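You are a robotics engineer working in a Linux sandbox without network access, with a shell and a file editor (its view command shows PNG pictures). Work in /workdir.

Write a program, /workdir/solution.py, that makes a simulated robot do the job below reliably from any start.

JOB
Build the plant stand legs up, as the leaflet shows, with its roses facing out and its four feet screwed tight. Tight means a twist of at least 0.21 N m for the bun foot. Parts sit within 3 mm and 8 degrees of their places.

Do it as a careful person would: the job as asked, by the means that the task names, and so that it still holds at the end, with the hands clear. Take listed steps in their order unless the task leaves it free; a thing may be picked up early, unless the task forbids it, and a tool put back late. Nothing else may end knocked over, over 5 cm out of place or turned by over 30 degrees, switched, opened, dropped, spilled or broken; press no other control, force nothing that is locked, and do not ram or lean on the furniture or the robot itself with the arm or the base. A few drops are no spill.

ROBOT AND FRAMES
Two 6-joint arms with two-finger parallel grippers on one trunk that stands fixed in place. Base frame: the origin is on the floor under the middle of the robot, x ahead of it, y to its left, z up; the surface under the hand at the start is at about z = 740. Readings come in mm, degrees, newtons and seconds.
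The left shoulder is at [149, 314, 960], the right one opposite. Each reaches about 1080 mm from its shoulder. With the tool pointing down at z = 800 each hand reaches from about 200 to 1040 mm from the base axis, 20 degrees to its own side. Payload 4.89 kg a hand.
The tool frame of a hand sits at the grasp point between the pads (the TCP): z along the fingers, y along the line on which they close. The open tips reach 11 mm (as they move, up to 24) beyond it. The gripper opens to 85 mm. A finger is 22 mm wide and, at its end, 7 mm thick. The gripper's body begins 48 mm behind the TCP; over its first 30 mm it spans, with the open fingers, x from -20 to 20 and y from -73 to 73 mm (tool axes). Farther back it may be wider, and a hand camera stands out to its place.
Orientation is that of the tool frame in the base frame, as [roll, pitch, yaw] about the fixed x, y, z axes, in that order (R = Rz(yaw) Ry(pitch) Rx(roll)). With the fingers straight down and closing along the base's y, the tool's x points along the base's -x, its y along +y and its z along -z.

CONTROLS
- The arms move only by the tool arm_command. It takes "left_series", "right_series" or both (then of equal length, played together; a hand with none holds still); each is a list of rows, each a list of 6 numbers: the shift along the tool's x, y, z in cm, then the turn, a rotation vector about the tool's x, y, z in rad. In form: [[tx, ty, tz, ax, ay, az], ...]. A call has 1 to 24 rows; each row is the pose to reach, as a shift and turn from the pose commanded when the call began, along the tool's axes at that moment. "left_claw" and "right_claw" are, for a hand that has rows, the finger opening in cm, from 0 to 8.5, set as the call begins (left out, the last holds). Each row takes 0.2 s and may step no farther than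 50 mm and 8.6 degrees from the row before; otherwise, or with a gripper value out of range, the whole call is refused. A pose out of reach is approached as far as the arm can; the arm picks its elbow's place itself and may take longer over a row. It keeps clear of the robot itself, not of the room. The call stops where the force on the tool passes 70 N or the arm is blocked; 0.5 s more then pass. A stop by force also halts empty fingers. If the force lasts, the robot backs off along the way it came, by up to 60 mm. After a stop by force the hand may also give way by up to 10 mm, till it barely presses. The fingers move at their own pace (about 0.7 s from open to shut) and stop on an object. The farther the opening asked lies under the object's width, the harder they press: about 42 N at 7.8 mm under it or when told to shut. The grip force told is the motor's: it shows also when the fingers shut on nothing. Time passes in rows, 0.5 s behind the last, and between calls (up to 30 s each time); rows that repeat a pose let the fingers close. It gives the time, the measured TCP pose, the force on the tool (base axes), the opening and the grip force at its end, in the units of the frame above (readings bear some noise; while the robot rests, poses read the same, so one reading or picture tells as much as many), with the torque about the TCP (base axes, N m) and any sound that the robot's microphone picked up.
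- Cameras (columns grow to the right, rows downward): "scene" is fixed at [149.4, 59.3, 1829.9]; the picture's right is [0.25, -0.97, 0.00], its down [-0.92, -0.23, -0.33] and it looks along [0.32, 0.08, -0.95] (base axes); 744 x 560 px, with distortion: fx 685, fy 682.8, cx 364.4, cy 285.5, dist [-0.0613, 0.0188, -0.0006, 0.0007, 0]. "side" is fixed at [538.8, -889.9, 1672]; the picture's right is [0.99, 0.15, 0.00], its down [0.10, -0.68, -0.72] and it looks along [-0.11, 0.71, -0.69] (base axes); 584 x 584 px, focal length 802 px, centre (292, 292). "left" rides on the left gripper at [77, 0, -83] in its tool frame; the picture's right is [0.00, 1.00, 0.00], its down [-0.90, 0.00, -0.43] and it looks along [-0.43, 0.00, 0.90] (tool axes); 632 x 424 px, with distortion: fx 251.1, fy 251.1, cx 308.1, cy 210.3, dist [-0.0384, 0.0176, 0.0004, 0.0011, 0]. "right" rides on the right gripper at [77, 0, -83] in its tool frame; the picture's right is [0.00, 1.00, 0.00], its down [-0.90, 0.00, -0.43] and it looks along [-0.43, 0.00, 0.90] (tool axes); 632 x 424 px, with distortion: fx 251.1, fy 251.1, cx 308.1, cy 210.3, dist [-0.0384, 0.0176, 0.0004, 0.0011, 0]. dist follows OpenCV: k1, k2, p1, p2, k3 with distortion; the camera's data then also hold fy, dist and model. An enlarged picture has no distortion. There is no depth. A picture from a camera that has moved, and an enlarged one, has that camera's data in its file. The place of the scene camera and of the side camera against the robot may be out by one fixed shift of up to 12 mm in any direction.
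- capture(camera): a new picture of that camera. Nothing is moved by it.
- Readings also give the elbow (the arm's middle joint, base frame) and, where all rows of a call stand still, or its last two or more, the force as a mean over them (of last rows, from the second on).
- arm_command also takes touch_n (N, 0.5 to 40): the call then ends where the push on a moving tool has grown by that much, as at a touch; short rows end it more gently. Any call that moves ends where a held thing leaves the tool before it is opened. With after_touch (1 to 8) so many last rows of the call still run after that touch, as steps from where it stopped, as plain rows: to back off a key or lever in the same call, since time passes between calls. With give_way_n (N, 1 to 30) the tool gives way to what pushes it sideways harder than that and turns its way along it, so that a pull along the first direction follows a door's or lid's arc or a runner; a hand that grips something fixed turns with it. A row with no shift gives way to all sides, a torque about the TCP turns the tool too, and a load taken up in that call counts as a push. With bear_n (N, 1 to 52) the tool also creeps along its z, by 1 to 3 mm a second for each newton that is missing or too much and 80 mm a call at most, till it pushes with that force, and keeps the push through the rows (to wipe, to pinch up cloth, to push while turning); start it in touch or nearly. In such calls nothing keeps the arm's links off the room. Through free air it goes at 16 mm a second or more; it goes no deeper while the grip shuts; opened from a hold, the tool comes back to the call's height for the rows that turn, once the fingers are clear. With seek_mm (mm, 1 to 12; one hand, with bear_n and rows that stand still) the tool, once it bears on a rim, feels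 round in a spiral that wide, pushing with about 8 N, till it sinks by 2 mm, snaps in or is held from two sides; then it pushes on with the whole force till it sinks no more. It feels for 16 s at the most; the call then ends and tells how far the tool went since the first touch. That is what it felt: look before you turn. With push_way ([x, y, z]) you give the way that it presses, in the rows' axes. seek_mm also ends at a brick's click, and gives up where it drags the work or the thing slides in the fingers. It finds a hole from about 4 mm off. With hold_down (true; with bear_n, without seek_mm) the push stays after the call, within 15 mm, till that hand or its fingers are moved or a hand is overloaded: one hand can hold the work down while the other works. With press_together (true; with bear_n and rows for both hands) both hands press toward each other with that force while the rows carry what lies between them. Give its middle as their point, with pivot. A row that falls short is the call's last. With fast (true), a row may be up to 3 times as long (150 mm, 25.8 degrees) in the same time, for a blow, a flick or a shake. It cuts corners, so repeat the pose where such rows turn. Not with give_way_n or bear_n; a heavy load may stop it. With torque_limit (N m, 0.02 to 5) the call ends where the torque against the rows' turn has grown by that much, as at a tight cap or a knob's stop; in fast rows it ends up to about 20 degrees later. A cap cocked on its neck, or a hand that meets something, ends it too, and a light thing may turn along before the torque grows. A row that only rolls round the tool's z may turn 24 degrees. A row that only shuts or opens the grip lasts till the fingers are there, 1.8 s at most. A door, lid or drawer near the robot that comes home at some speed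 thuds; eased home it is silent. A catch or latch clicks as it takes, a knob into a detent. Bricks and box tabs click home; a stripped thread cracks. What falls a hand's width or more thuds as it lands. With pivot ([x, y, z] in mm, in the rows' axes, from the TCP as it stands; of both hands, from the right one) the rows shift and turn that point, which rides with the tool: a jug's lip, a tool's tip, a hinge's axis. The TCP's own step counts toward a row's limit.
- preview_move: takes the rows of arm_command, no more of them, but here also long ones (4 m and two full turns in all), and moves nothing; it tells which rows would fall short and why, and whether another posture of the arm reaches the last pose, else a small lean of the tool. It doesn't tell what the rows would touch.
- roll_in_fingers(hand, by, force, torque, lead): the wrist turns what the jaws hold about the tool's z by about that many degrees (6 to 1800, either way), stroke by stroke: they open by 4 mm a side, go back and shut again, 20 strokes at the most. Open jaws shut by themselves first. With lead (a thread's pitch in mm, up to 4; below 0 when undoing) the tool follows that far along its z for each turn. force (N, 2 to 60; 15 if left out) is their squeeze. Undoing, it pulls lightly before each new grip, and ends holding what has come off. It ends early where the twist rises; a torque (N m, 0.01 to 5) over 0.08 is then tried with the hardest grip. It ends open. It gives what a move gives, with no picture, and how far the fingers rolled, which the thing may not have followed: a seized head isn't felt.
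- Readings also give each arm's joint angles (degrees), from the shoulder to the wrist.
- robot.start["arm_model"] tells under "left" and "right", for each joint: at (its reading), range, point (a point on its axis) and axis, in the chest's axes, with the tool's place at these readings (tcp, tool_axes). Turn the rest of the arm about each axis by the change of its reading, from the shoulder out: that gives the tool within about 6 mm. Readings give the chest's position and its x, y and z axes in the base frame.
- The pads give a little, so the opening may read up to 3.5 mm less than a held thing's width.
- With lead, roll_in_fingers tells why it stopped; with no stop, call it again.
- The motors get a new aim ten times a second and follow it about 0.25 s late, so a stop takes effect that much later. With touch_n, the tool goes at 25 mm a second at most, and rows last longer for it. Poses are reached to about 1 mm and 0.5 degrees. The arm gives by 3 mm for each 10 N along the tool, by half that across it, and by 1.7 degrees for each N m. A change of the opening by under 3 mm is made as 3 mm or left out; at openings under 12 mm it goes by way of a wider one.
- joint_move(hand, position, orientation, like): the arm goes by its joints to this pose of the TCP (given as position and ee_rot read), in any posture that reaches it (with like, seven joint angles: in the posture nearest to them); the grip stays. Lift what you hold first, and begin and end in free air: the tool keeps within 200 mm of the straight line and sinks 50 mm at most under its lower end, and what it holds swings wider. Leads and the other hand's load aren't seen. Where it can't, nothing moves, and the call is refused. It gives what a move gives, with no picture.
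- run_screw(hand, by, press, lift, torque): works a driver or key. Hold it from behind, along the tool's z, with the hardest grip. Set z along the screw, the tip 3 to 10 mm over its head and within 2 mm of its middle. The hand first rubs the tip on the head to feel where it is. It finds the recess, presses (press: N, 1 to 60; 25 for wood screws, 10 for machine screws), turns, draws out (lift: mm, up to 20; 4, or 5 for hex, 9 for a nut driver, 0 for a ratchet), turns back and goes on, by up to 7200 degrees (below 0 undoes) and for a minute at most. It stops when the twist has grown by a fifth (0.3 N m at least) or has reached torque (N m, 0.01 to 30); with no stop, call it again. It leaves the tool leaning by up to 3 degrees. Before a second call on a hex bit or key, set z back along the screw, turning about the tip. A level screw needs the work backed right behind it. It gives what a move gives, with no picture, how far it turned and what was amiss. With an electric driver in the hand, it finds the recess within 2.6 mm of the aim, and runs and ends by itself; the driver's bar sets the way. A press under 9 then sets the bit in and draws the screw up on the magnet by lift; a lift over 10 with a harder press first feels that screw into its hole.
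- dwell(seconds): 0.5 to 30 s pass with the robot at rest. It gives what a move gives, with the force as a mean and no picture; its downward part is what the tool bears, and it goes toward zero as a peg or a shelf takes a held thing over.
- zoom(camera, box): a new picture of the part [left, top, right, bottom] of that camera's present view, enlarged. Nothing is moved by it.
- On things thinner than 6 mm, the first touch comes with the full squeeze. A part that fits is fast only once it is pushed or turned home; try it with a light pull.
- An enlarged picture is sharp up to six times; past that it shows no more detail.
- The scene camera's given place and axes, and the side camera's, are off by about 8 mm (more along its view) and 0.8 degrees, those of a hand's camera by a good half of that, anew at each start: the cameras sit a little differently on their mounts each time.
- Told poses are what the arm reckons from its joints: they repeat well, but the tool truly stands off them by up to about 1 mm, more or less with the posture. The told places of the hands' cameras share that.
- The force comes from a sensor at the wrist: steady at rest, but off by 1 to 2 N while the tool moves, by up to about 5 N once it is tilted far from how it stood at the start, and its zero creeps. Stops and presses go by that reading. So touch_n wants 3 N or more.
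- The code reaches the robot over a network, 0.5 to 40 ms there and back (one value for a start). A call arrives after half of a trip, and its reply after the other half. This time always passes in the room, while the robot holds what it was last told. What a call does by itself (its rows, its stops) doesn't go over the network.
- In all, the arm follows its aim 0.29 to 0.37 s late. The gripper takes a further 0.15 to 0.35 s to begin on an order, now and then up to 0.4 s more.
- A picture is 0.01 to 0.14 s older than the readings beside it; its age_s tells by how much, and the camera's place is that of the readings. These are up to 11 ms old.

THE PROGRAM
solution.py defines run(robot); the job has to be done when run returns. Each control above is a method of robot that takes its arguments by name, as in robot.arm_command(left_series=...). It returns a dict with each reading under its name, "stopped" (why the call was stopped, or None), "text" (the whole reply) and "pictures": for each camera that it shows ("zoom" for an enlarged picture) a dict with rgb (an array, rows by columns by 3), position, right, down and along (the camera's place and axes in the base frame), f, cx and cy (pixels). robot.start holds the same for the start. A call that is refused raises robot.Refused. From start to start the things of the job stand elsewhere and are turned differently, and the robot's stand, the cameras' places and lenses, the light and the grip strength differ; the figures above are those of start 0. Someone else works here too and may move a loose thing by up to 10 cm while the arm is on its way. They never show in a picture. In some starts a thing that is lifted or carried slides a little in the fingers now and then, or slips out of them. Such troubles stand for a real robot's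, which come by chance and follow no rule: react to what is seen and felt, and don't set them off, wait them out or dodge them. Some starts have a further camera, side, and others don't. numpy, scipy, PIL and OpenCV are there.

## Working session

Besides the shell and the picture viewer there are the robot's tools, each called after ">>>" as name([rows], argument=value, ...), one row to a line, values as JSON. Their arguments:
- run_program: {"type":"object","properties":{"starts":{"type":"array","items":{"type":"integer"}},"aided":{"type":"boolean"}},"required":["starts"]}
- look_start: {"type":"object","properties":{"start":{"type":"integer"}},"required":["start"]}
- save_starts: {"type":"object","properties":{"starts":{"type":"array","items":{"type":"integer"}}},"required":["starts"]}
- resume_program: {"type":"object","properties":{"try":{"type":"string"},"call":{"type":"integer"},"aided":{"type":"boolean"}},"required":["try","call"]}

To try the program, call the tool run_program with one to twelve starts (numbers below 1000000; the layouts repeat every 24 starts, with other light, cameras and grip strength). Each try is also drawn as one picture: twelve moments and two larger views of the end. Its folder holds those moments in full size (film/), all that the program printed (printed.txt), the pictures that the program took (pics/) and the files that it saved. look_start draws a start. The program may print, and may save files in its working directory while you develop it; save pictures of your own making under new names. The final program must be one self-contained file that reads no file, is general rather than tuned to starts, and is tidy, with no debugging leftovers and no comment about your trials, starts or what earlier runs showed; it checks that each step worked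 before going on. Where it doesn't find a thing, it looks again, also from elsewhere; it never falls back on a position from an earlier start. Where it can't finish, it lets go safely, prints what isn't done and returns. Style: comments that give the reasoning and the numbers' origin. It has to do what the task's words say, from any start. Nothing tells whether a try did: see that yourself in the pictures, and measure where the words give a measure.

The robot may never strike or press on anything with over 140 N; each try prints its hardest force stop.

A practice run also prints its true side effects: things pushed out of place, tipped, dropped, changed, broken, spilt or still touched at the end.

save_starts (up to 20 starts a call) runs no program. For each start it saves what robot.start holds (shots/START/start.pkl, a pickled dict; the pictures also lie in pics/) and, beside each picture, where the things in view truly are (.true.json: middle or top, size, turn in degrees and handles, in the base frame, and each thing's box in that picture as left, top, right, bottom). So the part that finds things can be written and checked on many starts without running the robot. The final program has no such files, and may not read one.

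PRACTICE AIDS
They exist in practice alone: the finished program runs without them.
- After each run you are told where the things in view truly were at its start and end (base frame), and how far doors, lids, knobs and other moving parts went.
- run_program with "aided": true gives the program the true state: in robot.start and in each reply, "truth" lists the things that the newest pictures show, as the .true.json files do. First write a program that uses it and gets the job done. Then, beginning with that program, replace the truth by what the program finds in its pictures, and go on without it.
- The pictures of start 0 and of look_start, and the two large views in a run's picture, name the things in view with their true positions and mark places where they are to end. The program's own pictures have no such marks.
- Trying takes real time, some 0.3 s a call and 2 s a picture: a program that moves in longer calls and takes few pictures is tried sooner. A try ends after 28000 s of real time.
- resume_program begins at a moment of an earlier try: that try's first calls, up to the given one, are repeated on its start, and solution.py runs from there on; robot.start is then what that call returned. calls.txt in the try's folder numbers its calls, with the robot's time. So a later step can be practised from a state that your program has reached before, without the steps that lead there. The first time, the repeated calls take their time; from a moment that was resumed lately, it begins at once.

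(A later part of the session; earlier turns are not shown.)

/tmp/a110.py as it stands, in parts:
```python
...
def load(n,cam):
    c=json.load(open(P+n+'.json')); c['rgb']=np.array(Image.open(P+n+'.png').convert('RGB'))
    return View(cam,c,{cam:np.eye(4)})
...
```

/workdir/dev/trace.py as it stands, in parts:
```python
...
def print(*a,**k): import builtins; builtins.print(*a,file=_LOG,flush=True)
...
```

>>> run_program(starts=[119,120,121,122,123,124,125,126,127,128,129,130])

```text
start 119: the program ran to its end; ended at 1540 s after 732 calls; force stops 0; side effects: none; picture: runs/047_start119/film.png
truly, at the start (base frame, mm): stand top middle [617.0, 386.0, 828.0], turned -88.0 degrees; corner block middle [496.0, 627.0, 760.0], turned 56.0 degrees; rose apron middle [501.0, 180.0, 766.0], turned -91.0 degrees; turned leg middle [461.0, 522.0, 787.0], turned 76.0 degrees; corner block middle [530.0, 734.0, 760.0], turned -56.0 degrees; rose apron middle [428.0, 197.0, 760.0], turned 69.0 degrees; turned leg middle [756.0, 342.0, 787.0], turned -116.0 degrees; corner block middle [470.0, 692.0, 760.0], turned -116.0 degrees; rose apron middle [813.0, 48.0, 760.0], turned 116.0 degrees; turned leg middle [585.0, 657.0, 787.0], turned -78.0 degrees; corner block middle [472.0, 365.0, 760.0], turned -148.0 degrees; rose apron middle [711.0, 177.0, 766.0], turned -91.0 degrees; turned leg middle [722.0, 737.0, 754.0], turned -172.0 degrees; cross rail middle [631.0, 72.0, 746.0], turned -1.0 degrees; cross rail middle [644.0, -14.0, 746.0], turned -7.0 degrees; bun foot middle [864.0, 621.0, 753.0], turned 21.0 degrees
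truly, at the end (base frame, mm): stand top middle [614.0, 388.0, 828.0], turned -91.0 degrees; corner block middle [543.0, 462.0, 776.0], turned -91.0 degrees; rose apron middle [540.0, 388.0, 776.0], turned -91.0 degrees; turned leg middle [541.0, 317.0, 843.0], turned 52.0 degrees; corner block middle [541.0, 317.0, 776.0], turned -1.0 degrees; rose apron middle [613.0, 314.0, 776.0], turned 0.0 degrees; turned leg middle [543.0, 460.0, 843.0], turned -92.0 degrees; corner block middle [686.0, 314.0, 776.0], turned 87.0 degrees; rose apron middle [614.0, 461.0, 776.0], turned 179.0 degrees; turned leg middle [685.0, 314.0, 843.0], turned -109.0 degrees; corner block middle [688.0, 459.0, 776.0], turned -179.0 degrees; rose apron middle [689.0, 386.0, 776.0], turned 90.0 degrees; turned leg middle [687.0, 458.0, 843.0], turned 38.0 degrees; cross rail middle [614.0, 387.0, 897.0], turned 44.0 degrees; cross rail middle [614.0, 387.0, 897.0], turned -46.0 degrees; bun foot middle [544.0, 461.0, 916.0], turned -57.0 degrees
The stand is built and its feet are tight.

start 120: the program ran to its end; ended at 1753 s after 806 calls; force stops 0; side effects: none; picture: runs/047_start120/film.png
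truly, at the start (base frame, mm): stand top middle [419.0, 171.0, 828.0], turned 179.0 degrees; corner block middle [246.0, 26.0, 760.0], turned 122.0 degrees; rose apron middle [249.0, 155.0, 760.0], turned 134.0 degrees; turned leg middle [266.0, 370.0, 787.0], turned -106.0 degrees; corner block middle [322.0, 337.0, 760.0], turned 6.0 degrees; rose apron middle [375.0, -10.0, 766.0], turned -90.0 degrees; turned leg middle [465.0, 321.0, 796.0], turned 174.0 degrees; corner block middle [468.0, 532.0, 760.0], turned -56.0 degrees; rose apron middle [445.0, -10.0, 766.0], turned -90.0 degrees; turned leg middle [380.0, 487.0, 787.0], turned -72.0 degrees; corner block middle [265.0, 511.0, 760.0], turned -80.0 degrees; rose apron middle [511.0, -271.0, 760.0], turned 161.0 degrees; turned leg middle [592.0, 550.0, 787.0], turned -171.0 degrees; cross rail middle [504.0, -123.0, 746.0], turned 173.0 degrees; cross rail middle [398.0, -185.0, 746.0], turned -6.0 degrees; bun foot middle [314.0, 427.0, 753.0], turned -82.0 degrees
truly, at the end (base frame, mm): stand top middle [417.0, 172.0, 828.0], turned 176.0 degrees; corner block middle [485.0, 95.0, 776.0], turned 86.0 degrees; rose apron middle [421.0, 246.0, 776.0], turned 176.0 degrees; turned leg middle [494.0, 239.0, 843.0], turned -123.0 degrees; corner block middle [340.0, 105.0, 776.0], turned -3.0 degrees; rose apron middle [413.0, 98.0, 776.0], turned -4.0 degrees; turned leg middle [484.0, 96.0, 843.0], turned 164.0 degrees; corner block middle [494.0, 239.0, 776.0], turned 177.0 degrees; rose apron middle [343.0, 178.0, 776.0], turned -94.0 degrees; turned leg middle [340.0, 104.0, 843.0], turned -88.0 degrees; corner block middle [349.0, 249.0, 776.0], turned -95.0 degrees; rose apron middle [492.0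, 168.0, 776.0], turned 86.0 degrees; turned leg middle [350.0, 248.0, 843.0], turned 35.0 degrees; cross rail middle [417.0, 172.0, 897.0], turned 131.0 degrees; cross rail middle [417.0, 172.0, 897.0], turned 41.0 degrees; bun foot middle [350.0, 249.0, 916.0], turned -148.0 degrees
the apron has slid in the fingers
the apron has slid in the fingers
The stand is built and its feet are tight.

start 121: the program ran to its end; ended at 1422 s after 680 calls; force stops 0; side effects: none; picture: runs/047_start121/film.png
truly, at the start (base frame, mm): stand top middle [729.0, -416.0, 828.0], turned -134.0 degrees; corner block middle [727.0, -199.0, 760.0], turned -128.0 degrees; rose apron middle [427.0, -511.0, 760.0], turned -129.0 degrees; turned leg middle [992.0, -200.0, 787.0], turned -36.0 degrees; corner block middle [551.0, -377.0, 760.0], turned -175.0 degrees; rose apron middle [581.0, -537.0, 766.0], turned -134.0 degrees; turned leg middle [1037.0, -166.0, 787.0], turned -10.0 degrees; corner block middle [646.0, -287.0, 760.0], turned 10.0 degrees; rose apron middle [405.0, -707.0, 760.0], turned -132.0 degrees; turned leg middle [894.0, -309.0, 796.0], turned 156.0 degrees; corner block middle [821.0, -523.0, 760.0], turned 53.0 degrees; rose apron middle [683.0, -634.0, 766.0], turned -134.0 degrees; turned leg middle [679.0, -230.0, 787.0], turned 105.0 degrees; cross rail middle [597.0, -705.0, 746.0], turned -43.0 degrees; cross rail middle [485.0, -663.0, 746.0], turned -45.0 degrees; bun foot middle [823.0, -144.0, 753.0], turned -114.0 degrees
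truly, at the end (base frame, mm): stand top middle [731.0, -416.0, 828.0], turned -134.0 degrees; corner block middle [832.0, -414.0, 776.0], turned 136.0 degrees; rose apron middle [783.0, -468.0, 776.0], turned 47.0 degrees; turned leg middle [833.0, -414.0, 843.0], turned -44.0 degrees; corner block middle [733.0, -518.0, 776.0], turned 47.0 degrees; rose apron middle [781.0, -363.0, 776.0], turned 136.0 degrees; turned leg middle [628.0, -419.0, 843.0], turned -35.0 degrees; corner block middle [628.0, -419.0, 776.0], turned -45.0 degrees; rose apron middle [679.0, -471.0, 776.0], turned -43.0 degrees; turned leg middle [733.0, -518.0, 843.0], turned 139.0 degrees; corner block middle [728.0, -314.0, 776.0], turned -133.0 degrees; rose apron middle [677.0, -366.0, 776.0], turned -134.0 degrees; turned leg middle [728.0, -315.0, 843.0], turned 101.0 degrees; cross rail middle [730.0, -416.0, 897.0], turned 1.0 degrees; cross rail middle [730.0, -416.0, 897.0], turned -89.0 degrees; bun foot middle [832.0, -414.0, 916.0], turned -156.0 degrees
The stand is built and its feet are tight.

start 122: the program ran to its end; ended at 1490 s after 701 calls; force stops 0; side effects: none; picture: runs/047_start122/film.png
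truly, at the start (base frame, mm): 
truly, at the end (base frame, mm): stand top middle [702.0, -446.0, 828.0], turned -132.0 degrees; corner block middle [803.0, -440.0, 776.0], turned 137.0 degrees; rose apron middle [755.0, -495.0, 776.0], turned 48.0 degrees; turned leg middle [600.0, -450.0, 843.0], turned -50.0 degrees; corner block middle [706.0, -547.0, 776.0], turned 48.0 degrees; rose apron middle [651.0, -499.0, 776.0], turned -42.0 degrees; turned leg middle [707.0, -547.0, 843.0], turned 35.0 degrees; corner block middle [599.0, -451.0, 776.0], turned -42.0 degrees; rose apron middle [751.0, -390.0, 776.0], turned 138.0 degrees; turned leg middle [804.0, -441.0, 843.0], turned -100.0 degrees; corner block middle [696.0, -344.0, 776.0], turned -133.0 degrees; rose apron middle [647.0, -395.0, 776.0], turned -132.0 degrees; turned leg middle [697.0, -344.0, 843.0], turned 0.0 degrees; cross rail middle [701.0, -446.0, 897.0], turned 3.0 degrees; cross rail middle [702.0, -446.0, 897.0], turned 93.0 degrees; bun foot middle [600.0, -451.0, 916.0], turned 83.0 degrees
The stand is built and its feet are tight.

start 123: the program ran to its end; ended at 1431 s after 701 calls; force stops 0; side effects: none; picture: runs/047_start123/film.png
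truly, at the start (base frame, mm): stand top middle [743.0, -497.0, 828.0], turned -136.0 degrees; corner block middle [856.0, -196.0, 760.0], turned 1.0 degrees; rose apron middle [557.0, -745.0, 760.0], turned 131.0 degrees; turned leg middle [1057.0, -426.0, 787.0], turned -177.0 degrees; corner block middle [727.0, -219.0, 760.0], turned 47.0 degrees; rose apron middle [499.0, -506.0, 760.0], turned -127.0 degrees; turned leg middle [1045.0, -273.0, 787.0], turned -93.0 degrees; corner block middle [767.0, -327.0, 760.0], turned 130.0 degrees; rose apron middle [619.0, -671.0, 766.0], turned -128.0 degrees; turned leg middle [624.0, -373.0, 787.0], turned 43.0 degrees; corner block middle [917.0, -232.0, 760.0], turned -131.0 degrees; rose apron middle [675.0, -713.0, 766.0], turned -128.0 degrees; turned leg middle [952.0, -268.0, 787.0], turned 145.0 degrees; cross rail middle [398.0, -796.0, 746.0], turned 128.0 degrees; cross rail middle [465.0, -731.0, 746.0], turned -43.0 degrees; bun foot middle [825.0, -125.0, 753.0], turned -104.0 degrees
truly, at the end (base frame, mm): stand top middle [744.0, -495.0, 828.0], turned -138.0 degrees; corner block middle [749.0, -393.0, 776.0], turned -138.0 degrees; rose apron middle [799.0, -446.0, 776.0], turned 132.0 degrees; turned leg middle [750.0, -393.0, 843.0], turned -175.0 degrees; corner block middle [642.0, -489.0, 776.0], turned -48.0 degrees; rose apron middle [689.0, -545.0, 776.0], turned -48.0 degrees; turned leg middle [642.0, -489.0, 843.0], turned -108.0 degrees; corner block middle [738.0, -598.0, 776.0], turned 41.0 degrees; rose apron middle [693.0, -440.0, 776.0], turned -138.0 degrees; turned leg middle [845.0, -501.0, 843.0], turned 28.0 degrees; corner block middle [846.0, -501.0, 776.0], turned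 132.0 degrees; rose apron middle [794.0, -550.0, 776.0], turned 42.0 degrees; turned leg middle [738.0, -597.0, 843.0], turned 123.0 degrees; cross rail middle [744.0, -495.0, 897.0], turned 177.0 degrees; cross rail middle [744.0, -495.0, 897.0], turned 86.0 degrees; bun foot middle [642.0, -490.0, 916.0], turned -160.0 degrees
the cross rail has slid in the fingers
the cross rail is no longer where it was
The stand is built and its feet are tight.

start 124: the program ran to its end; ended at 1776 s after 858 calls; force stops 0; side effects: none; picture: runs/047_start124/film.png
truly, at the start (base frame, mm): stand top middle [758.0, 234.0, 828.0], turned 1.0 degrees; corner block middle [552.0, 432.0, 760.0], turned 92.0 degrees; rose apron middle [578.0, 242.0, 760.0], turned 153.0 degrees; turned leg middle [932.0, 458.0, 754.0], turned 97.0 degrees; corner block middle [558.0, 484.0, 760.0], turned -164.0 degrees; rose apron middle [761.0, -220.0, 760.0], turned -146.0 degrees; turned leg middle [613.0, 392.0, 787.0], turned 115.0 degrees; corner block middle [636.0, 448.0, 760.0], turned 179.0 degrees; rose apron middle [757.0, -41.0, 760.0], turned 180.0 degrees; turned leg middle [704.0, 433.0, 787.0], turned 66.0 degrees; corner block middle [604.0, 319.0, 760.0], turned 130.0 degrees; rose apron middle [777.0, 52.0, 766.0], turned -94.0 degrees; turned leg middle [633.0, 589.0, 787.0], turned -118.0 degrees; cross rail middle [626.0, -83.0, 746.0], turned -3.0 degrees; cross rail middle [708.0, -138.0, 746.0], turned -4.0 degrees; bun foot middle [670.0, 528.0, 753.0], turned 74.0 degrees
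truly, at the end (base frame, mm): stand top middle [759.0, 235.0, 828.0], turned -1.0 degrees; corner block middle [685.0, 164.0, 776.0], turned -2.0 degrees; rose apron middle [760.0, 309.0, 776.0], turned 178.0 degrees; turned leg middle [833.0, 304.0, 843.0], turned -10.0 degrees; corner block middle [833.0, 305.0, 776.0], turned 179.0 degrees; rose apron middle [757.0, 161.0, 776.0], turned -2.0 degrees; turned leg middle [689.0, 309.0, 843.0], turned 107.0 degrees; corner block middle [829.0, 161.0, 776.0], turned 90.0 degrees; rose apron middle [833.0, 234.0, 776.0], turned 88.0 degrees; turned leg middle [828.0, 161.0, 843.0], turned 47.0 degrees; corner block middle [688.0, 309.0, 776.0], turned -91.0 degrees; rose apron middle [685.0, 235.0, 776.0], turned -91.0 degrees; turned leg middle [685.0, 164.0, 843.0], turned 164.0 degrees; cross rail middle [758.0, 235.0, 897.0], turned -46.0 degrees; cross rail middle [758.0, 234.0, 897.0], turned 44.0 degrees; bun foot middle [689.0, 308.0, 916.0], turned 82.0 degrees
the apron has slipped out of the fingers
the apron has slid in the fingers
the apron has slid in the fingers
the apron has not stayed where it was put
The stand is built and its feet are tight.

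start 125: the program ran to its end; ended at 1607 s after 753 calls; force stops 0; side effects: none; picture: runs/047_start125/film.png
truly, at the start (base frame, mm): stand top middle [702.0, 240.0, 828.0], turned -88.0 degrees; corner block middle [503.0, 253.0, 760.0], turned -82.0 degrees; rose apron middle [491.0, 37.0, 760.0], turned 80.0 degrees; turned leg middle [705.0, 379.0, 787.0], turned -171.0 degrees; corner block middle [624.0, 451.0, 760.0], turned 17.0 degrees; rose apron middle [640.0, 60.0, 766.0], turned -100.0 degrees; turned leg middle [517.0, 475.0, 787.0], turned -51.0 degrees; corner block middle [562.0, 390.0, 760.0], turned 32.0 degrees; rose apron middle [708.0, 47.0, 766.0], turned -100.0 degrees; turned leg middle [714.0, 475.0, 796.0], turned 165.0 degrees; corner block middle [505.0, 323.0, 760.0], turned -73.0 degrees; rose apron middle [777.0, 35.0, 766.0], turned -100.0 degrees; turned leg middle [881.0, 521.0, 787.0], turned -90.0 degrees; cross rail middle [727.0, -68.0, 746.0], turned 4.0 degrees; cross rail middle [729.0, -153.0, 746.0], turned -9.0 degrees; bun foot middle [744.0, 595.0, 753.0], turned 155.0 degrees
truly, at the end (base frame, mm): stand top middle [700.0, 239.0, 828.0], turned -88.0 degrees; corner block middle [770.0, 315.0, 776.0], turned -177.0 degrees; rose apron middle [775.0, 241.0, 776.0], turned -88.0 degrees; turned leg middle [776.0, 171.0, 843.0], turned 174.0 degrees; corner block middle [775.0, 170.0, 776.0], turned 92.0 degrees; rose apron middle [703.0, 166.0, 776.0], turned 2.0 degrees; turned leg middle [631.0, 165.0, 843.0], turned -84.0 degrees; corner block middle [631.0, 165.0, 776.0], turned 2.0 degrees; rose apron middle [627.0, 238.0, 776.0], turned -88.0 degrees; turned leg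 middle [769.0, 314.0, 843.0], turned 155.0 degrees; corner block middle [626.0, 309.0, 776.0], turned -88.0 degrees; rose apron middle [699.0, 313.0, 776.0], turned -178.0 degrees; turned leg middle [626.0, 309.0, 843.0], turned -18.0 degrees; cross rail middle [700.0, 239.0, 897.0], turned -43.0 degrees; cross rail middle [701.0, 240.0, 897.0], turned 47.0 degrees; bun foot middle [626.0, 309.0, 916.0], turned 45.0 degrees
the apron has slipped out of the fingers
The stand is built and its feet are tight.

start 126: the program ran to its end; ended at 1564 s after 748 calls; force stops 0; side effects: none; picture: runs/047_start126/film.png
truly, at the start (base frame, mm): stand top middle [727.0, 359.0, 828.0], turned -87.0 degrees; corner block middle [684.0, 586.0, 760.0], turned -163.0 degrees; rose apron middle [547.0, 264.0, 760.0], turned 63.0 degrees; turned leg middle [846.0, 508.0, 796.0], turned -142.0 degrees; corner block middle [542.0, 547.0, 760.0], turned 175.0 degrees; rose apron middle [693.0, 131.0, 766.0], turned -88.0 degrees; turned leg middle [768.0, 675.0, 754.0], turned 171.0 degrees; corner block middle [568.0, 380.0, 760.0], turned 34.0 degrees; rose apron middle [763.0, 134.0, 766.0], turned -88.0 degrees; turned leg middle [703.0, 710.0, 787.0], turned -40.0 degrees; corner block middle [963.0, 615.0, 760.0], turned -67.0 degrees; rose apron middle [833.0, 137.0, 766.0], turned -88.0 degrees; turned leg middle [598.0, 541.0, 787.0], turned 48.0 degrees; cross rail middle [743.0, 22.0, 746.0], turned -5.0 degrees; cross rail middle [721.0, -75.0, 746.0], turned 20.0 degrees; bun foot middle [868.0, 690.0, 753.0], turned -119.0 degrees
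truly, at the end (base frame, mm): stand top middle [726.0, 359.0, 828.0], turned -88.0 degrees; corner block middle [651.0, 429.0, 776.0], turned -88.0 degrees; rose apron middle [729.0, 286.0, 776.0], turned 2.0 degrees; turned leg middle [796.0, 433.0, 843.0], turned -152.0 degrees; corner block middle [656.0, 285.0, 776.0], turned 2.0 degrees; rose apron middle [800.0, 363.0, 776.0], turned 92.0 degrees; turned leg middle [652.0, 429.0, 843.0], turned 160.0 degrees; corner block middle [800.0, 290.0, 776.0], turned 91.0 degrees; rose apron middle [652.0, 357.0, 776.0], turned -88.0 degrees; turned leg middle [800.0, 288.0, 843.0], turned -128.0 degrees; corner block middle [796.0, 434.0, 776.0], turned -178.0 degrees; rose apron middle [725.0, 433.0, 776.0], turned -178.0 degrees; turned leg middle [656.0, 285.0, 843.0], turned 26.0 degrees; cross rail middle [726.0, 359.0, 897.0], turned 47.0 degrees; cross rail middle [726.0, 359.0, 897.0], turned -44.0 degrees; bun foot middle [652.0, 429.0, 917.0], turned 87.0 degrees
the fingers shut to 14 mm on the bun foot
The stand is built and its feet are tight.

start 127: the program ran to its end; ended at 2483 s after 1394 calls; force stops 0; side effects: none; picture: runs/047_start127/film.png
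truly, at the start (base frame, mm): stand top middle [743.0, -389.0, 828.0], turned -56.0 degrees; corner block middle [868.0, -36.0, 760.0], turned 58.0 degrees; rose apron middle [478.0, -409.0, 766.0], turned -133.0 degrees; turned leg middle [689.0, -114.0, 787.0], turned 20.0 degrees; corner block middle [634.0, -168.0, 760.0], turned 40.0 degrees; rose apron middle [471.0, -340.0, 760.0], turned -131.0 degrees; turned leg middle [916.0, -120.0, 787.0], turned 28.0 degrees; corner block middle [859.0, -187.0, 760.0], turned 83.0 degrees; rose apron middle [581.0, -504.0, 766.0], turned -133.0 degrees; turned leg middle [1107.0, -293.0, 787.0], turned 63.0 degrees; corner block middle [704.0, -180.0, 760.0], turned -61.0 degrees; rose apron middle [596.0, -301.0, 760.0], turned -123.0 degrees; turned leg middle [1043.0, -234.0, 787.0], turned 136.0 degrees; cross rail middle [484.0, -551.0, 746.0], turned -45.0 degrees; cross rail middle [397.0, -617.0, 746.0], turned -16.0 degrees; bun foot middle [955.0, -187.0, 753.0], turned 27.0 degrees
truly, at the end (base frame, mm): stand top middle [751.0, -377.0, 828.0], turned -50.0 degrees; corner block middle [761.0, -276.0, 776.0], turned -140.0 degrees; rose apron middle [704.0, -321.0, 776.0], turned -141.0 degrees; turned leg middle [761.0, -276.0, 843.0], turned 10.0 degrees; corner block middle [852.0, -387.0, 776.0], turned 129.0 degrees; rose apron middle [797.0, -434.0, 776.0], turned 39.0 degrees; turned leg middle [852.0, -388.0, 843.0], turned 23.0 degrees; corner block middle [741.0, -479.0, 776.0], turned 130.0 degrees; rose apron middle [808.0, -331.0, 776.0], turned 129.0 degrees; turned leg middle [650.0, -368.0, 843.0], turned -124.0 degrees; corner block middle [649.0, -368.0, 776.0], turned -51.0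 degrees; rose apron middle [694.0, -423.0, 776.0], turned -50.0 degrees; turned leg middle [742.0, -480.0, 843.0], turned 149.0 degrees; cross rail middle [752.0, -377.0, 897.0], turned -5.0 degrees; cross rail middle [752.0, -377.0, 897.0], turned -96.0 degrees; bun foot middle [761.0, -276.0, 916.0], turned 51.0 degrees
the corner block has slipped out of the fingers
a corner block is no longer where it was
the apron has slipped out of the fingers
a corner block is no longer where it was
the apron has slid in the fingers
the apron has slipped out of the fingers
a corner block is no longer where it was
a corner block is no longer where it was
the corner block doesn't sit as it should
the cross rail has slipped out of the fingers
the cross rail has not stayed where it was put
the cross rail has slid in the fingers
the cross rail has slid in the fingers
the cross rail doesn't go on
the cross rail doesn't go on
the cross rail has slipped out of the fingers
The stand is built and its feet are tight.

start 128: the program ran to its end; ended at 1717 s after 784 calls; force stops 0; side effects: none; picture: runs/047_start128/film.png
truly, at the start (base frame, mm): stand top middle [692.0, 179.0, 828.0], turned 174.0 degrees; corner block middle [537.0, 276.0, 760.0], turned 137.0 degrees; rose apron middle [559.0, -54.0, 760.0], turned 91.0 degrees; turned leg middle [602.0, 421.0, 787.0], turned 16.0 degrees; corner block middle [864.0, 512.0, 760.0], turned 15.0 degrees; rose apron middle [675.0, -10.0, 766.0], turned -90.0 degrees; turned leg middle [676.0, 375.0, 787.0], turned -136.0 degrees; corner block middle [545.0, 147.0, 760.0], turned 7.0 degrees; rose apron middle [745.0, -10.0, 766.0], turned -90.0 degrees; turned leg middle [621.0, 531.0, 787.0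], turned 116.0 degrees; corner block middle [655.0, 440.0, 760.0], turned -3.0 degrees; rose apron middle [923.0, -67.0, 760.0], turned 172.0 degrees; turned leg middle [919.0, 491.0, 787.0], turned -102.0 degrees; cross rail middle [738.0, -124.0, 746.0], turned -8.0 degrees; cross rail middle [783.0, -211.0, 746.0], turned 19.0 degrees; bun foot middle [567.0, 340.0, 753.0], turned -40.0 degrees
truly, at the end (base frame, mm): stand top middle [689.0, 182.0, 828.0], turned 172.0 degrees; corner block middle [627.0, 264.0, 776.0], turned -96.0 degrees; rose apron middle [679.0, 108.0, 776.0], turned -8.0 degrees; turned leg middle [749.0, 101.0, 843.0], turned -11.0 degrees; corner block middle [750.0, 100.0, 776.0], turned 82.0 degrees; rose apron middle [616.0, 193.0, 776.0], turned -98.0 degrees; turned leg middle [628.0, 264.0, 843.0], turned -150.0 degrees; corner block middle [771.0, 244.0, 776.0], turned 173.0 degrees; rose apron middle [700.0, 256.0, 776.0], turned 172.0 degrees; turned leg middle [770.0, 243.0, 843.0], turned 35.0 degrees; corner block middle [608.0, 120.0, 776.0], turned -9.0 degrees; rose apron middle [763.0, 170.0, 776.0], turned 82.0 degrees; turned leg middle [608.0, 121.0, 843.0], turned 142.0 degrees; cross rail middle [689.0, 182.0, 897.0], turned -53.0 degrees; cross rail middle [689.0, 182.0, 897.0], turned 37.0 degrees; bun foot middle [750.0, 101.0, 916.0], turned -94.0 degrees
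The stand is built and its feet are tight.

start 129: the program ran to its end; ended at 1658 s after 800 calls; force stops 0; side effects: none; picture: runs/047_start129/film.png
truly, at the start (base frame, mm): stand top middle [749.0, -469.0, 828.0], turned -139.0 degrees; corner block middle [621.0, -380.0, 760.0], turned 90.0 degrees; rose apron middle [348.0, -702.0, 760.0], turned -21.0 degrees; turned leg middle [929.0, -230.0, 787.0], turned -173.0 degrees; corner block middle [972.0, -268.0, 760.0], turned 130.0 degrees; rose apron middle [407.0, -505.0, 760.0], turned -138.0 degrees; turned leg middle [818.0, -198.0, 787.0], turned 31.0 degrees; corner block middle [1127.0, -368.0, 760.0], turned 26.0 degrees; rose apron middle [584.0, -606.0, 766.0], turned -147.0 degrees; turned leg middle [863.0, -155.0, 787.0], turned 138.0 degrees; corner block middle [787.0, -301.0, 760.0], turned 179.0 degrees; rose apron middle [622.0, -665.0, 766.0], turned -147.0 degrees; turned leg middle [705.0, -268.0, 787.0], turned -164.0 degrees; cross rail middle [488.0, -676.0, 746.0], turned -43.0 degrees; cross rail middle [456.0, -725.0, 746.0], turned -44.0 degrees; bun foot middle [856.0, -255.0, 753.0], turned -143.0 degrees
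truly, at the end (base frame, mm): stand top middle [750.0, -470.0, 828.0], turned -140.0 degrees; corner block middle [740.0, -571.0, 776.0], turned 40.0 degrees; rose apron middle [693.0, -517.0, 776.0], turned -50.0 degrees; turned leg middle [649.0, -461.0, 843.0], turned 170.0 degrees; corner block middle [852.0, -479.0, 776.0], turned 129.0 degrees; rose apron middle [796.0, -527.0, 776.0], turned 40.0 degrees; turned leg middle [852.0, -479.0, 843.0], turned 14.0 degrees; corner block middle [649.0, -460.0, 776.0], turned -52.0 degrees; rose apron middle [807.0, -423.0, 776.0], turned 130.0 degrees; turned leg middle [758.0, -368.0, 843.0], turned 128.0 degrees; corner block middle [759.0, -368.0, 776.0], turned -140.0 degrees; rose apron middle [703.0, -412.0, 776.0], turned -140.0 degrees; turned leg middle [741.0, -571.0, 843.0], turned 174.0 degrees; cross rail middle [750.0, -470.0, 897.0], turned 175.0 degrees; cross rail middle [750.0, -470.0, 897.0], turned -95.0 degrees; bun foot middle [648.0, -461.0, 916.0], turned 168.0 degrees
the right hand stopped: stopped in row 12 (right hand): the force on the tool changed by as much as was asked; the commanded pose now lies on the row's line, as far along as the tool got
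The stand is built and its feet are tight.

start 130: the program ran to its end; ended at 1852 s after 914 calls; force stops 0; side effects: none; picture: runs/047_start130/film.png
truly, at the start (base frame, mm): stand top middle [704.0, -285.0, 828.0], turned 52.0 degrees; corner block middle [859.0, -52.0, 760.0], turned -131.0 degrees; rose apron middle [485.0, -372.0, 760.0], turned 38.0 degrees; turned leg middle [1063.0, -287.0, 787.0], turned -144.0 degrees; corner block middle [892.0, -358.0, 760.0], turned -2.0 degrees; rose apron middle [366.0, -591.0, 760.0], turned 108.0 degrees; turned leg middle [797.0, -80.0, 787.0], turned -58.0 degrees; corner block middle [975.0, -47.0, 760.0], turned 48.0 degrees; rose apron middle [646.0, -500.0, 766.0], turned -142.0 degrees; turned leg middle [922.0, -13.0, 787.0], turned 159.0 degrees; corner block middle [846.0, -204.0, 760.0], turned 155.0 degrees; rose apron middle [689.0, -555.0, 766.0], turned -142.0 degrees; turned leg middle [744.0, -105.0, 787.0], turned -11.0 degrees; cross rail middle [637.0, -673.0, 746.0], turned 139.0 degrees; cross rail middle [489.0, -611.0, 746.0], turned -48.0 degrees; bun foot middle [873.0, 46.0, 753.0], turned 12.0 degrees
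truly, at the end (base frame, mm): stand top middle [703.0, -281.0, 828.0], turned 51.0 degrees; corner block middle [601.0, -292.0, 776.0], turned -39.0 degrees; rose apron middle [656.0, -339.0, 776.0], turned -38.0 degrees; turned leg middle [691.0, -180.0, 843.0], turned -132.0 degrees; corner block middle [714.0, -383.0, 776.0], turned 50.0 degrees; rose apron middle [749.0, -224.0, 776.0], turned 142.0 degrees; turned leg middle [804.0, -270.0, 843.0], turned -75.0 degrees; corner block middle [691.0, -180.0, 776.0], turned -130.0 degrees; rose apron middle [644.0, -236.0, 776.0], turned -129.0 degrees; turned leg middle [714.0, -383.0, 843.0], turned 137.0 degrees; corner block middle [805.0, -270.0, 776.0], turned 142.0 degrees; rose apron middle [762.0, -326.0, 776.0], turned 51.0 degrees; turned leg middle [602.0, -292.0, 843.0], turned -37.0 degrees; cross rail middle [703.0, -281.0, 897.0], turned -174.0 degrees; cross rail middle [703.0, -281.0, 897.0], turned -84.0 degrees; bun foot middle [714.0, -382.0, 916.0], turned -50.0 degrees
the corner block is no longer where it was
the apron has slid in the fingers
the apron has slid in the fingers
the apron has slid in the fingers
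The stand is built and its feet are tight.
```

```bash
cd /workdir; cat dev/ends.py; python3 dev/ends.py 047 614,388 417,172 731,-416 702,-446 744,-495 759,235 700,239 726,359 751,-377 689,182 750,-470 703,-281
```

```text
"""ends.py RUN x,y x,y ...: last film frames, cropped round the stand (true end x,y in start order)"""
import sys,glob,json,numpy as np
from PIL import Image,ImageDraw
tiles=[]
ds=sorted(glob.glob(f'/workdir/runs/{sys.argv[1]}_start*'),key=lambda s:int(s.split('start')[-1]))
for d,xy in zip(ds,sys.argv[2:]):
    im=Image.open(sorted(glob.glob(d+'/film/*.png'))[-1]).convert('RGB')
    c=json.load(open(d+'/pics/000_scene.json')); w,h=Image.open(d+'/pics/000_scene.png').size
    p=np.array([*map(float,xy.split(',')),850.])-c['position']; z=p@c['along']
    s=400/h; x=(c['cx']+c['f']*(p@c['right'])/z)*s+(640-w*s)/2; y=(c['cy']+c['f']*(p@c['down'])/z)*s
    t=im.crop((int(x-90),int(y-90),int(x+90),int(y+90))).resize((400,400),Image.LANCZOS); ImageDraw.Draw(t).text((4,4),d.split('/')[-1],fill=(255,0,0)); tiles.append(t)
W=Image.new('RGB',(1600,400*((len(tiles)+3)//4)))
for i,t in enumerate(tiles): W.paste(t,(400*(i%4),400*(i//4)))
W.save('/workdir/pics/m.png')
```

View /workdir/pics/m.png

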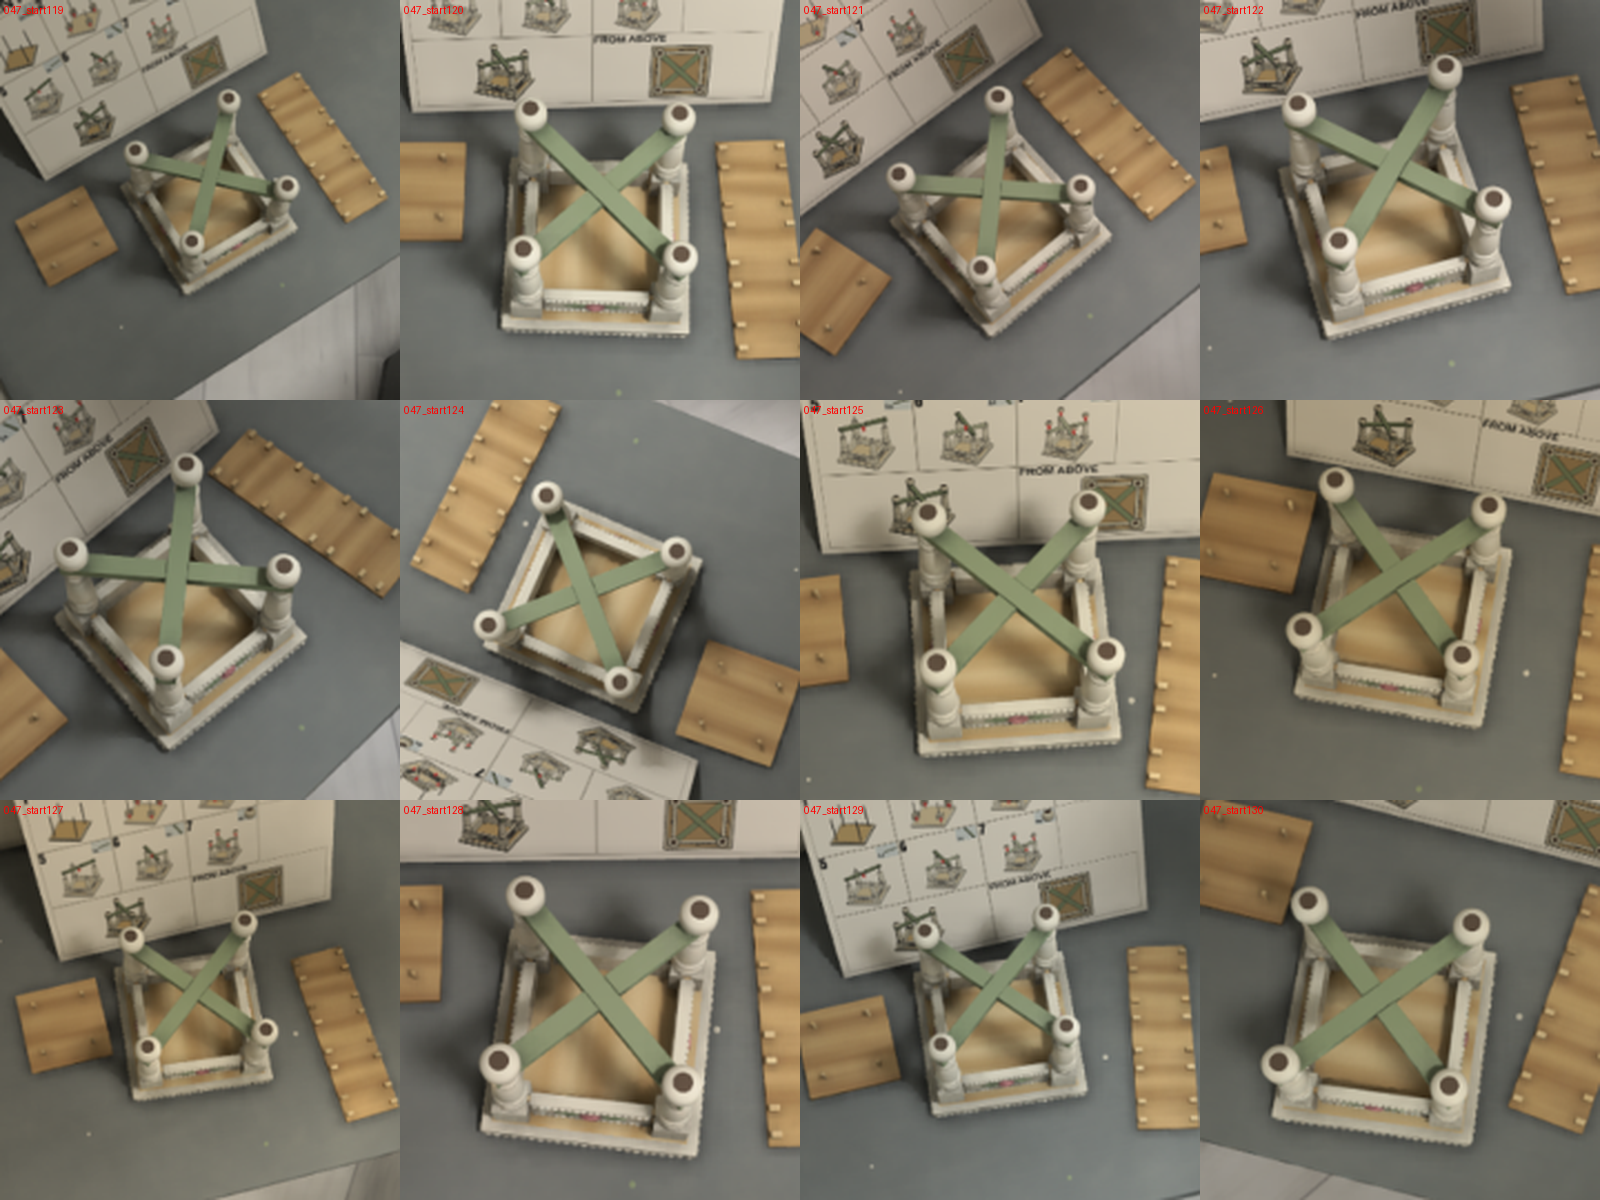

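```bash
cd /workdir; cmp solution.py bak/solution_047.py && echo same; grep -n -i -E "open\(|pickle|truth|_log|start [0-9]|trial|TODO|debug|\.load\(|imread|imwrite" solution.py; sed -n 1,17p solution.py; python3 - <<'EOF'
import glob,json,numpy as np
from PIL import Image
d='/workdir/runs/047_start125'
best=[]
for f in sorted(glob.glob(d+'/pics/*.json')):
    if 'true' in f: continue
    c=json.load(open(f))
    if 'position' not in c or c['position'][2]>1400: continue
    p=np.array([780,241,776.])-c['position']; z=p@c['along']
    if z<=0: continue
    u=c['cx']+c['f']*(p@c['right'])/z; v=c['cy']+c['f']*(p@c['down'])/z
    w,h=Image.open(f[:-5]+'.png').size
    if 20<u<w-20 and 20<v<h-20: best.append((f,u,v,c['f']/z,c['position']))
print(len(best))
best=sorted(best,key=lambda b:int(b[0].split('/')[-1].split('_')[0]))
n=int(best[-1][0].split('/')[-1].split('_')[0])
late=[b for b in best if int(b[0].split('/')[-1].split('_')[0])>0.55*n]
pick=sorted(late,key=lambda b:-b[4][0])[:6]
W=Image.new('RGB',(1200,800))
for i,(f,u,v,s,pos) in enumerate(pick):
    r=70*s; print(f.split('/')[-1],np.round(pos))
    W.paste(Image.open(f[:-5]+'.png').convert('RGB').crop((int(u-r),int(v-r),int(u+r),int(v+r))).resize((400,400),Image.LANCZOS),(400*(i%3),400*(i//3)))
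W.save('/workdir/pics/m2.png')
EOF
```

```text
same
"""Builds the plant stand legs up, in the leaflet's order.

The scene camera finds the bench and the loose parts; a hand camera then fits each part's edges
just before it is gripped, again in the fingers, and together with the stand just before it goes on.
Lengths are in mm, angles in degrees, forces in N. Poses are 4 x 4 matrices in the base frame.
"""
import copy
import functools
import itertools

import cv2
import numpy as np
from scipy.optimize import differential_evolution
from scipy.spatial.transform import Rotation

cv2.setNumThreads(1)

76
478_left.json [ 727.  361. 1125.]
479_zoom.json [ 727.  361. 1125.]
736_left.json [ 718.  352. 1070.]
737_zoom.json [ 718.  352. 1070.]
629_left.json [ 712.  158. 1072.]
651_left.json [ 700.  183. 1079.]
```

View /workdir/pics/m2.png

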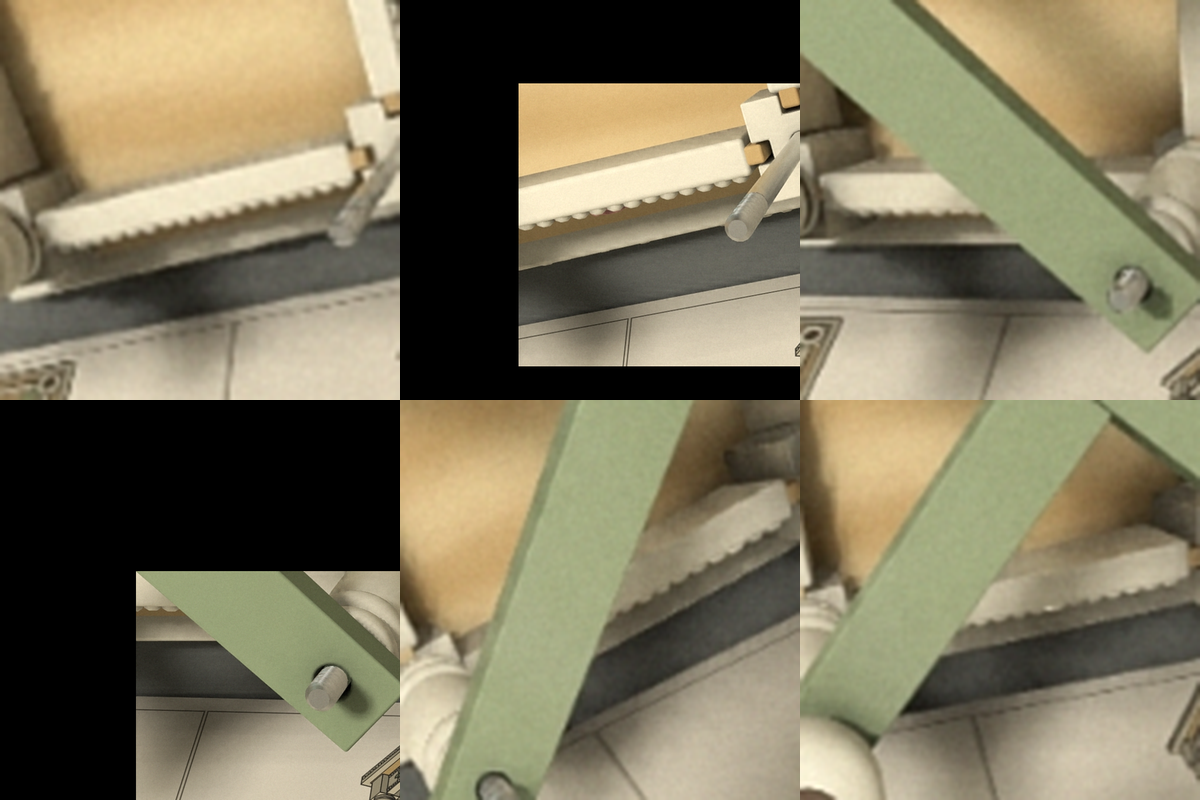

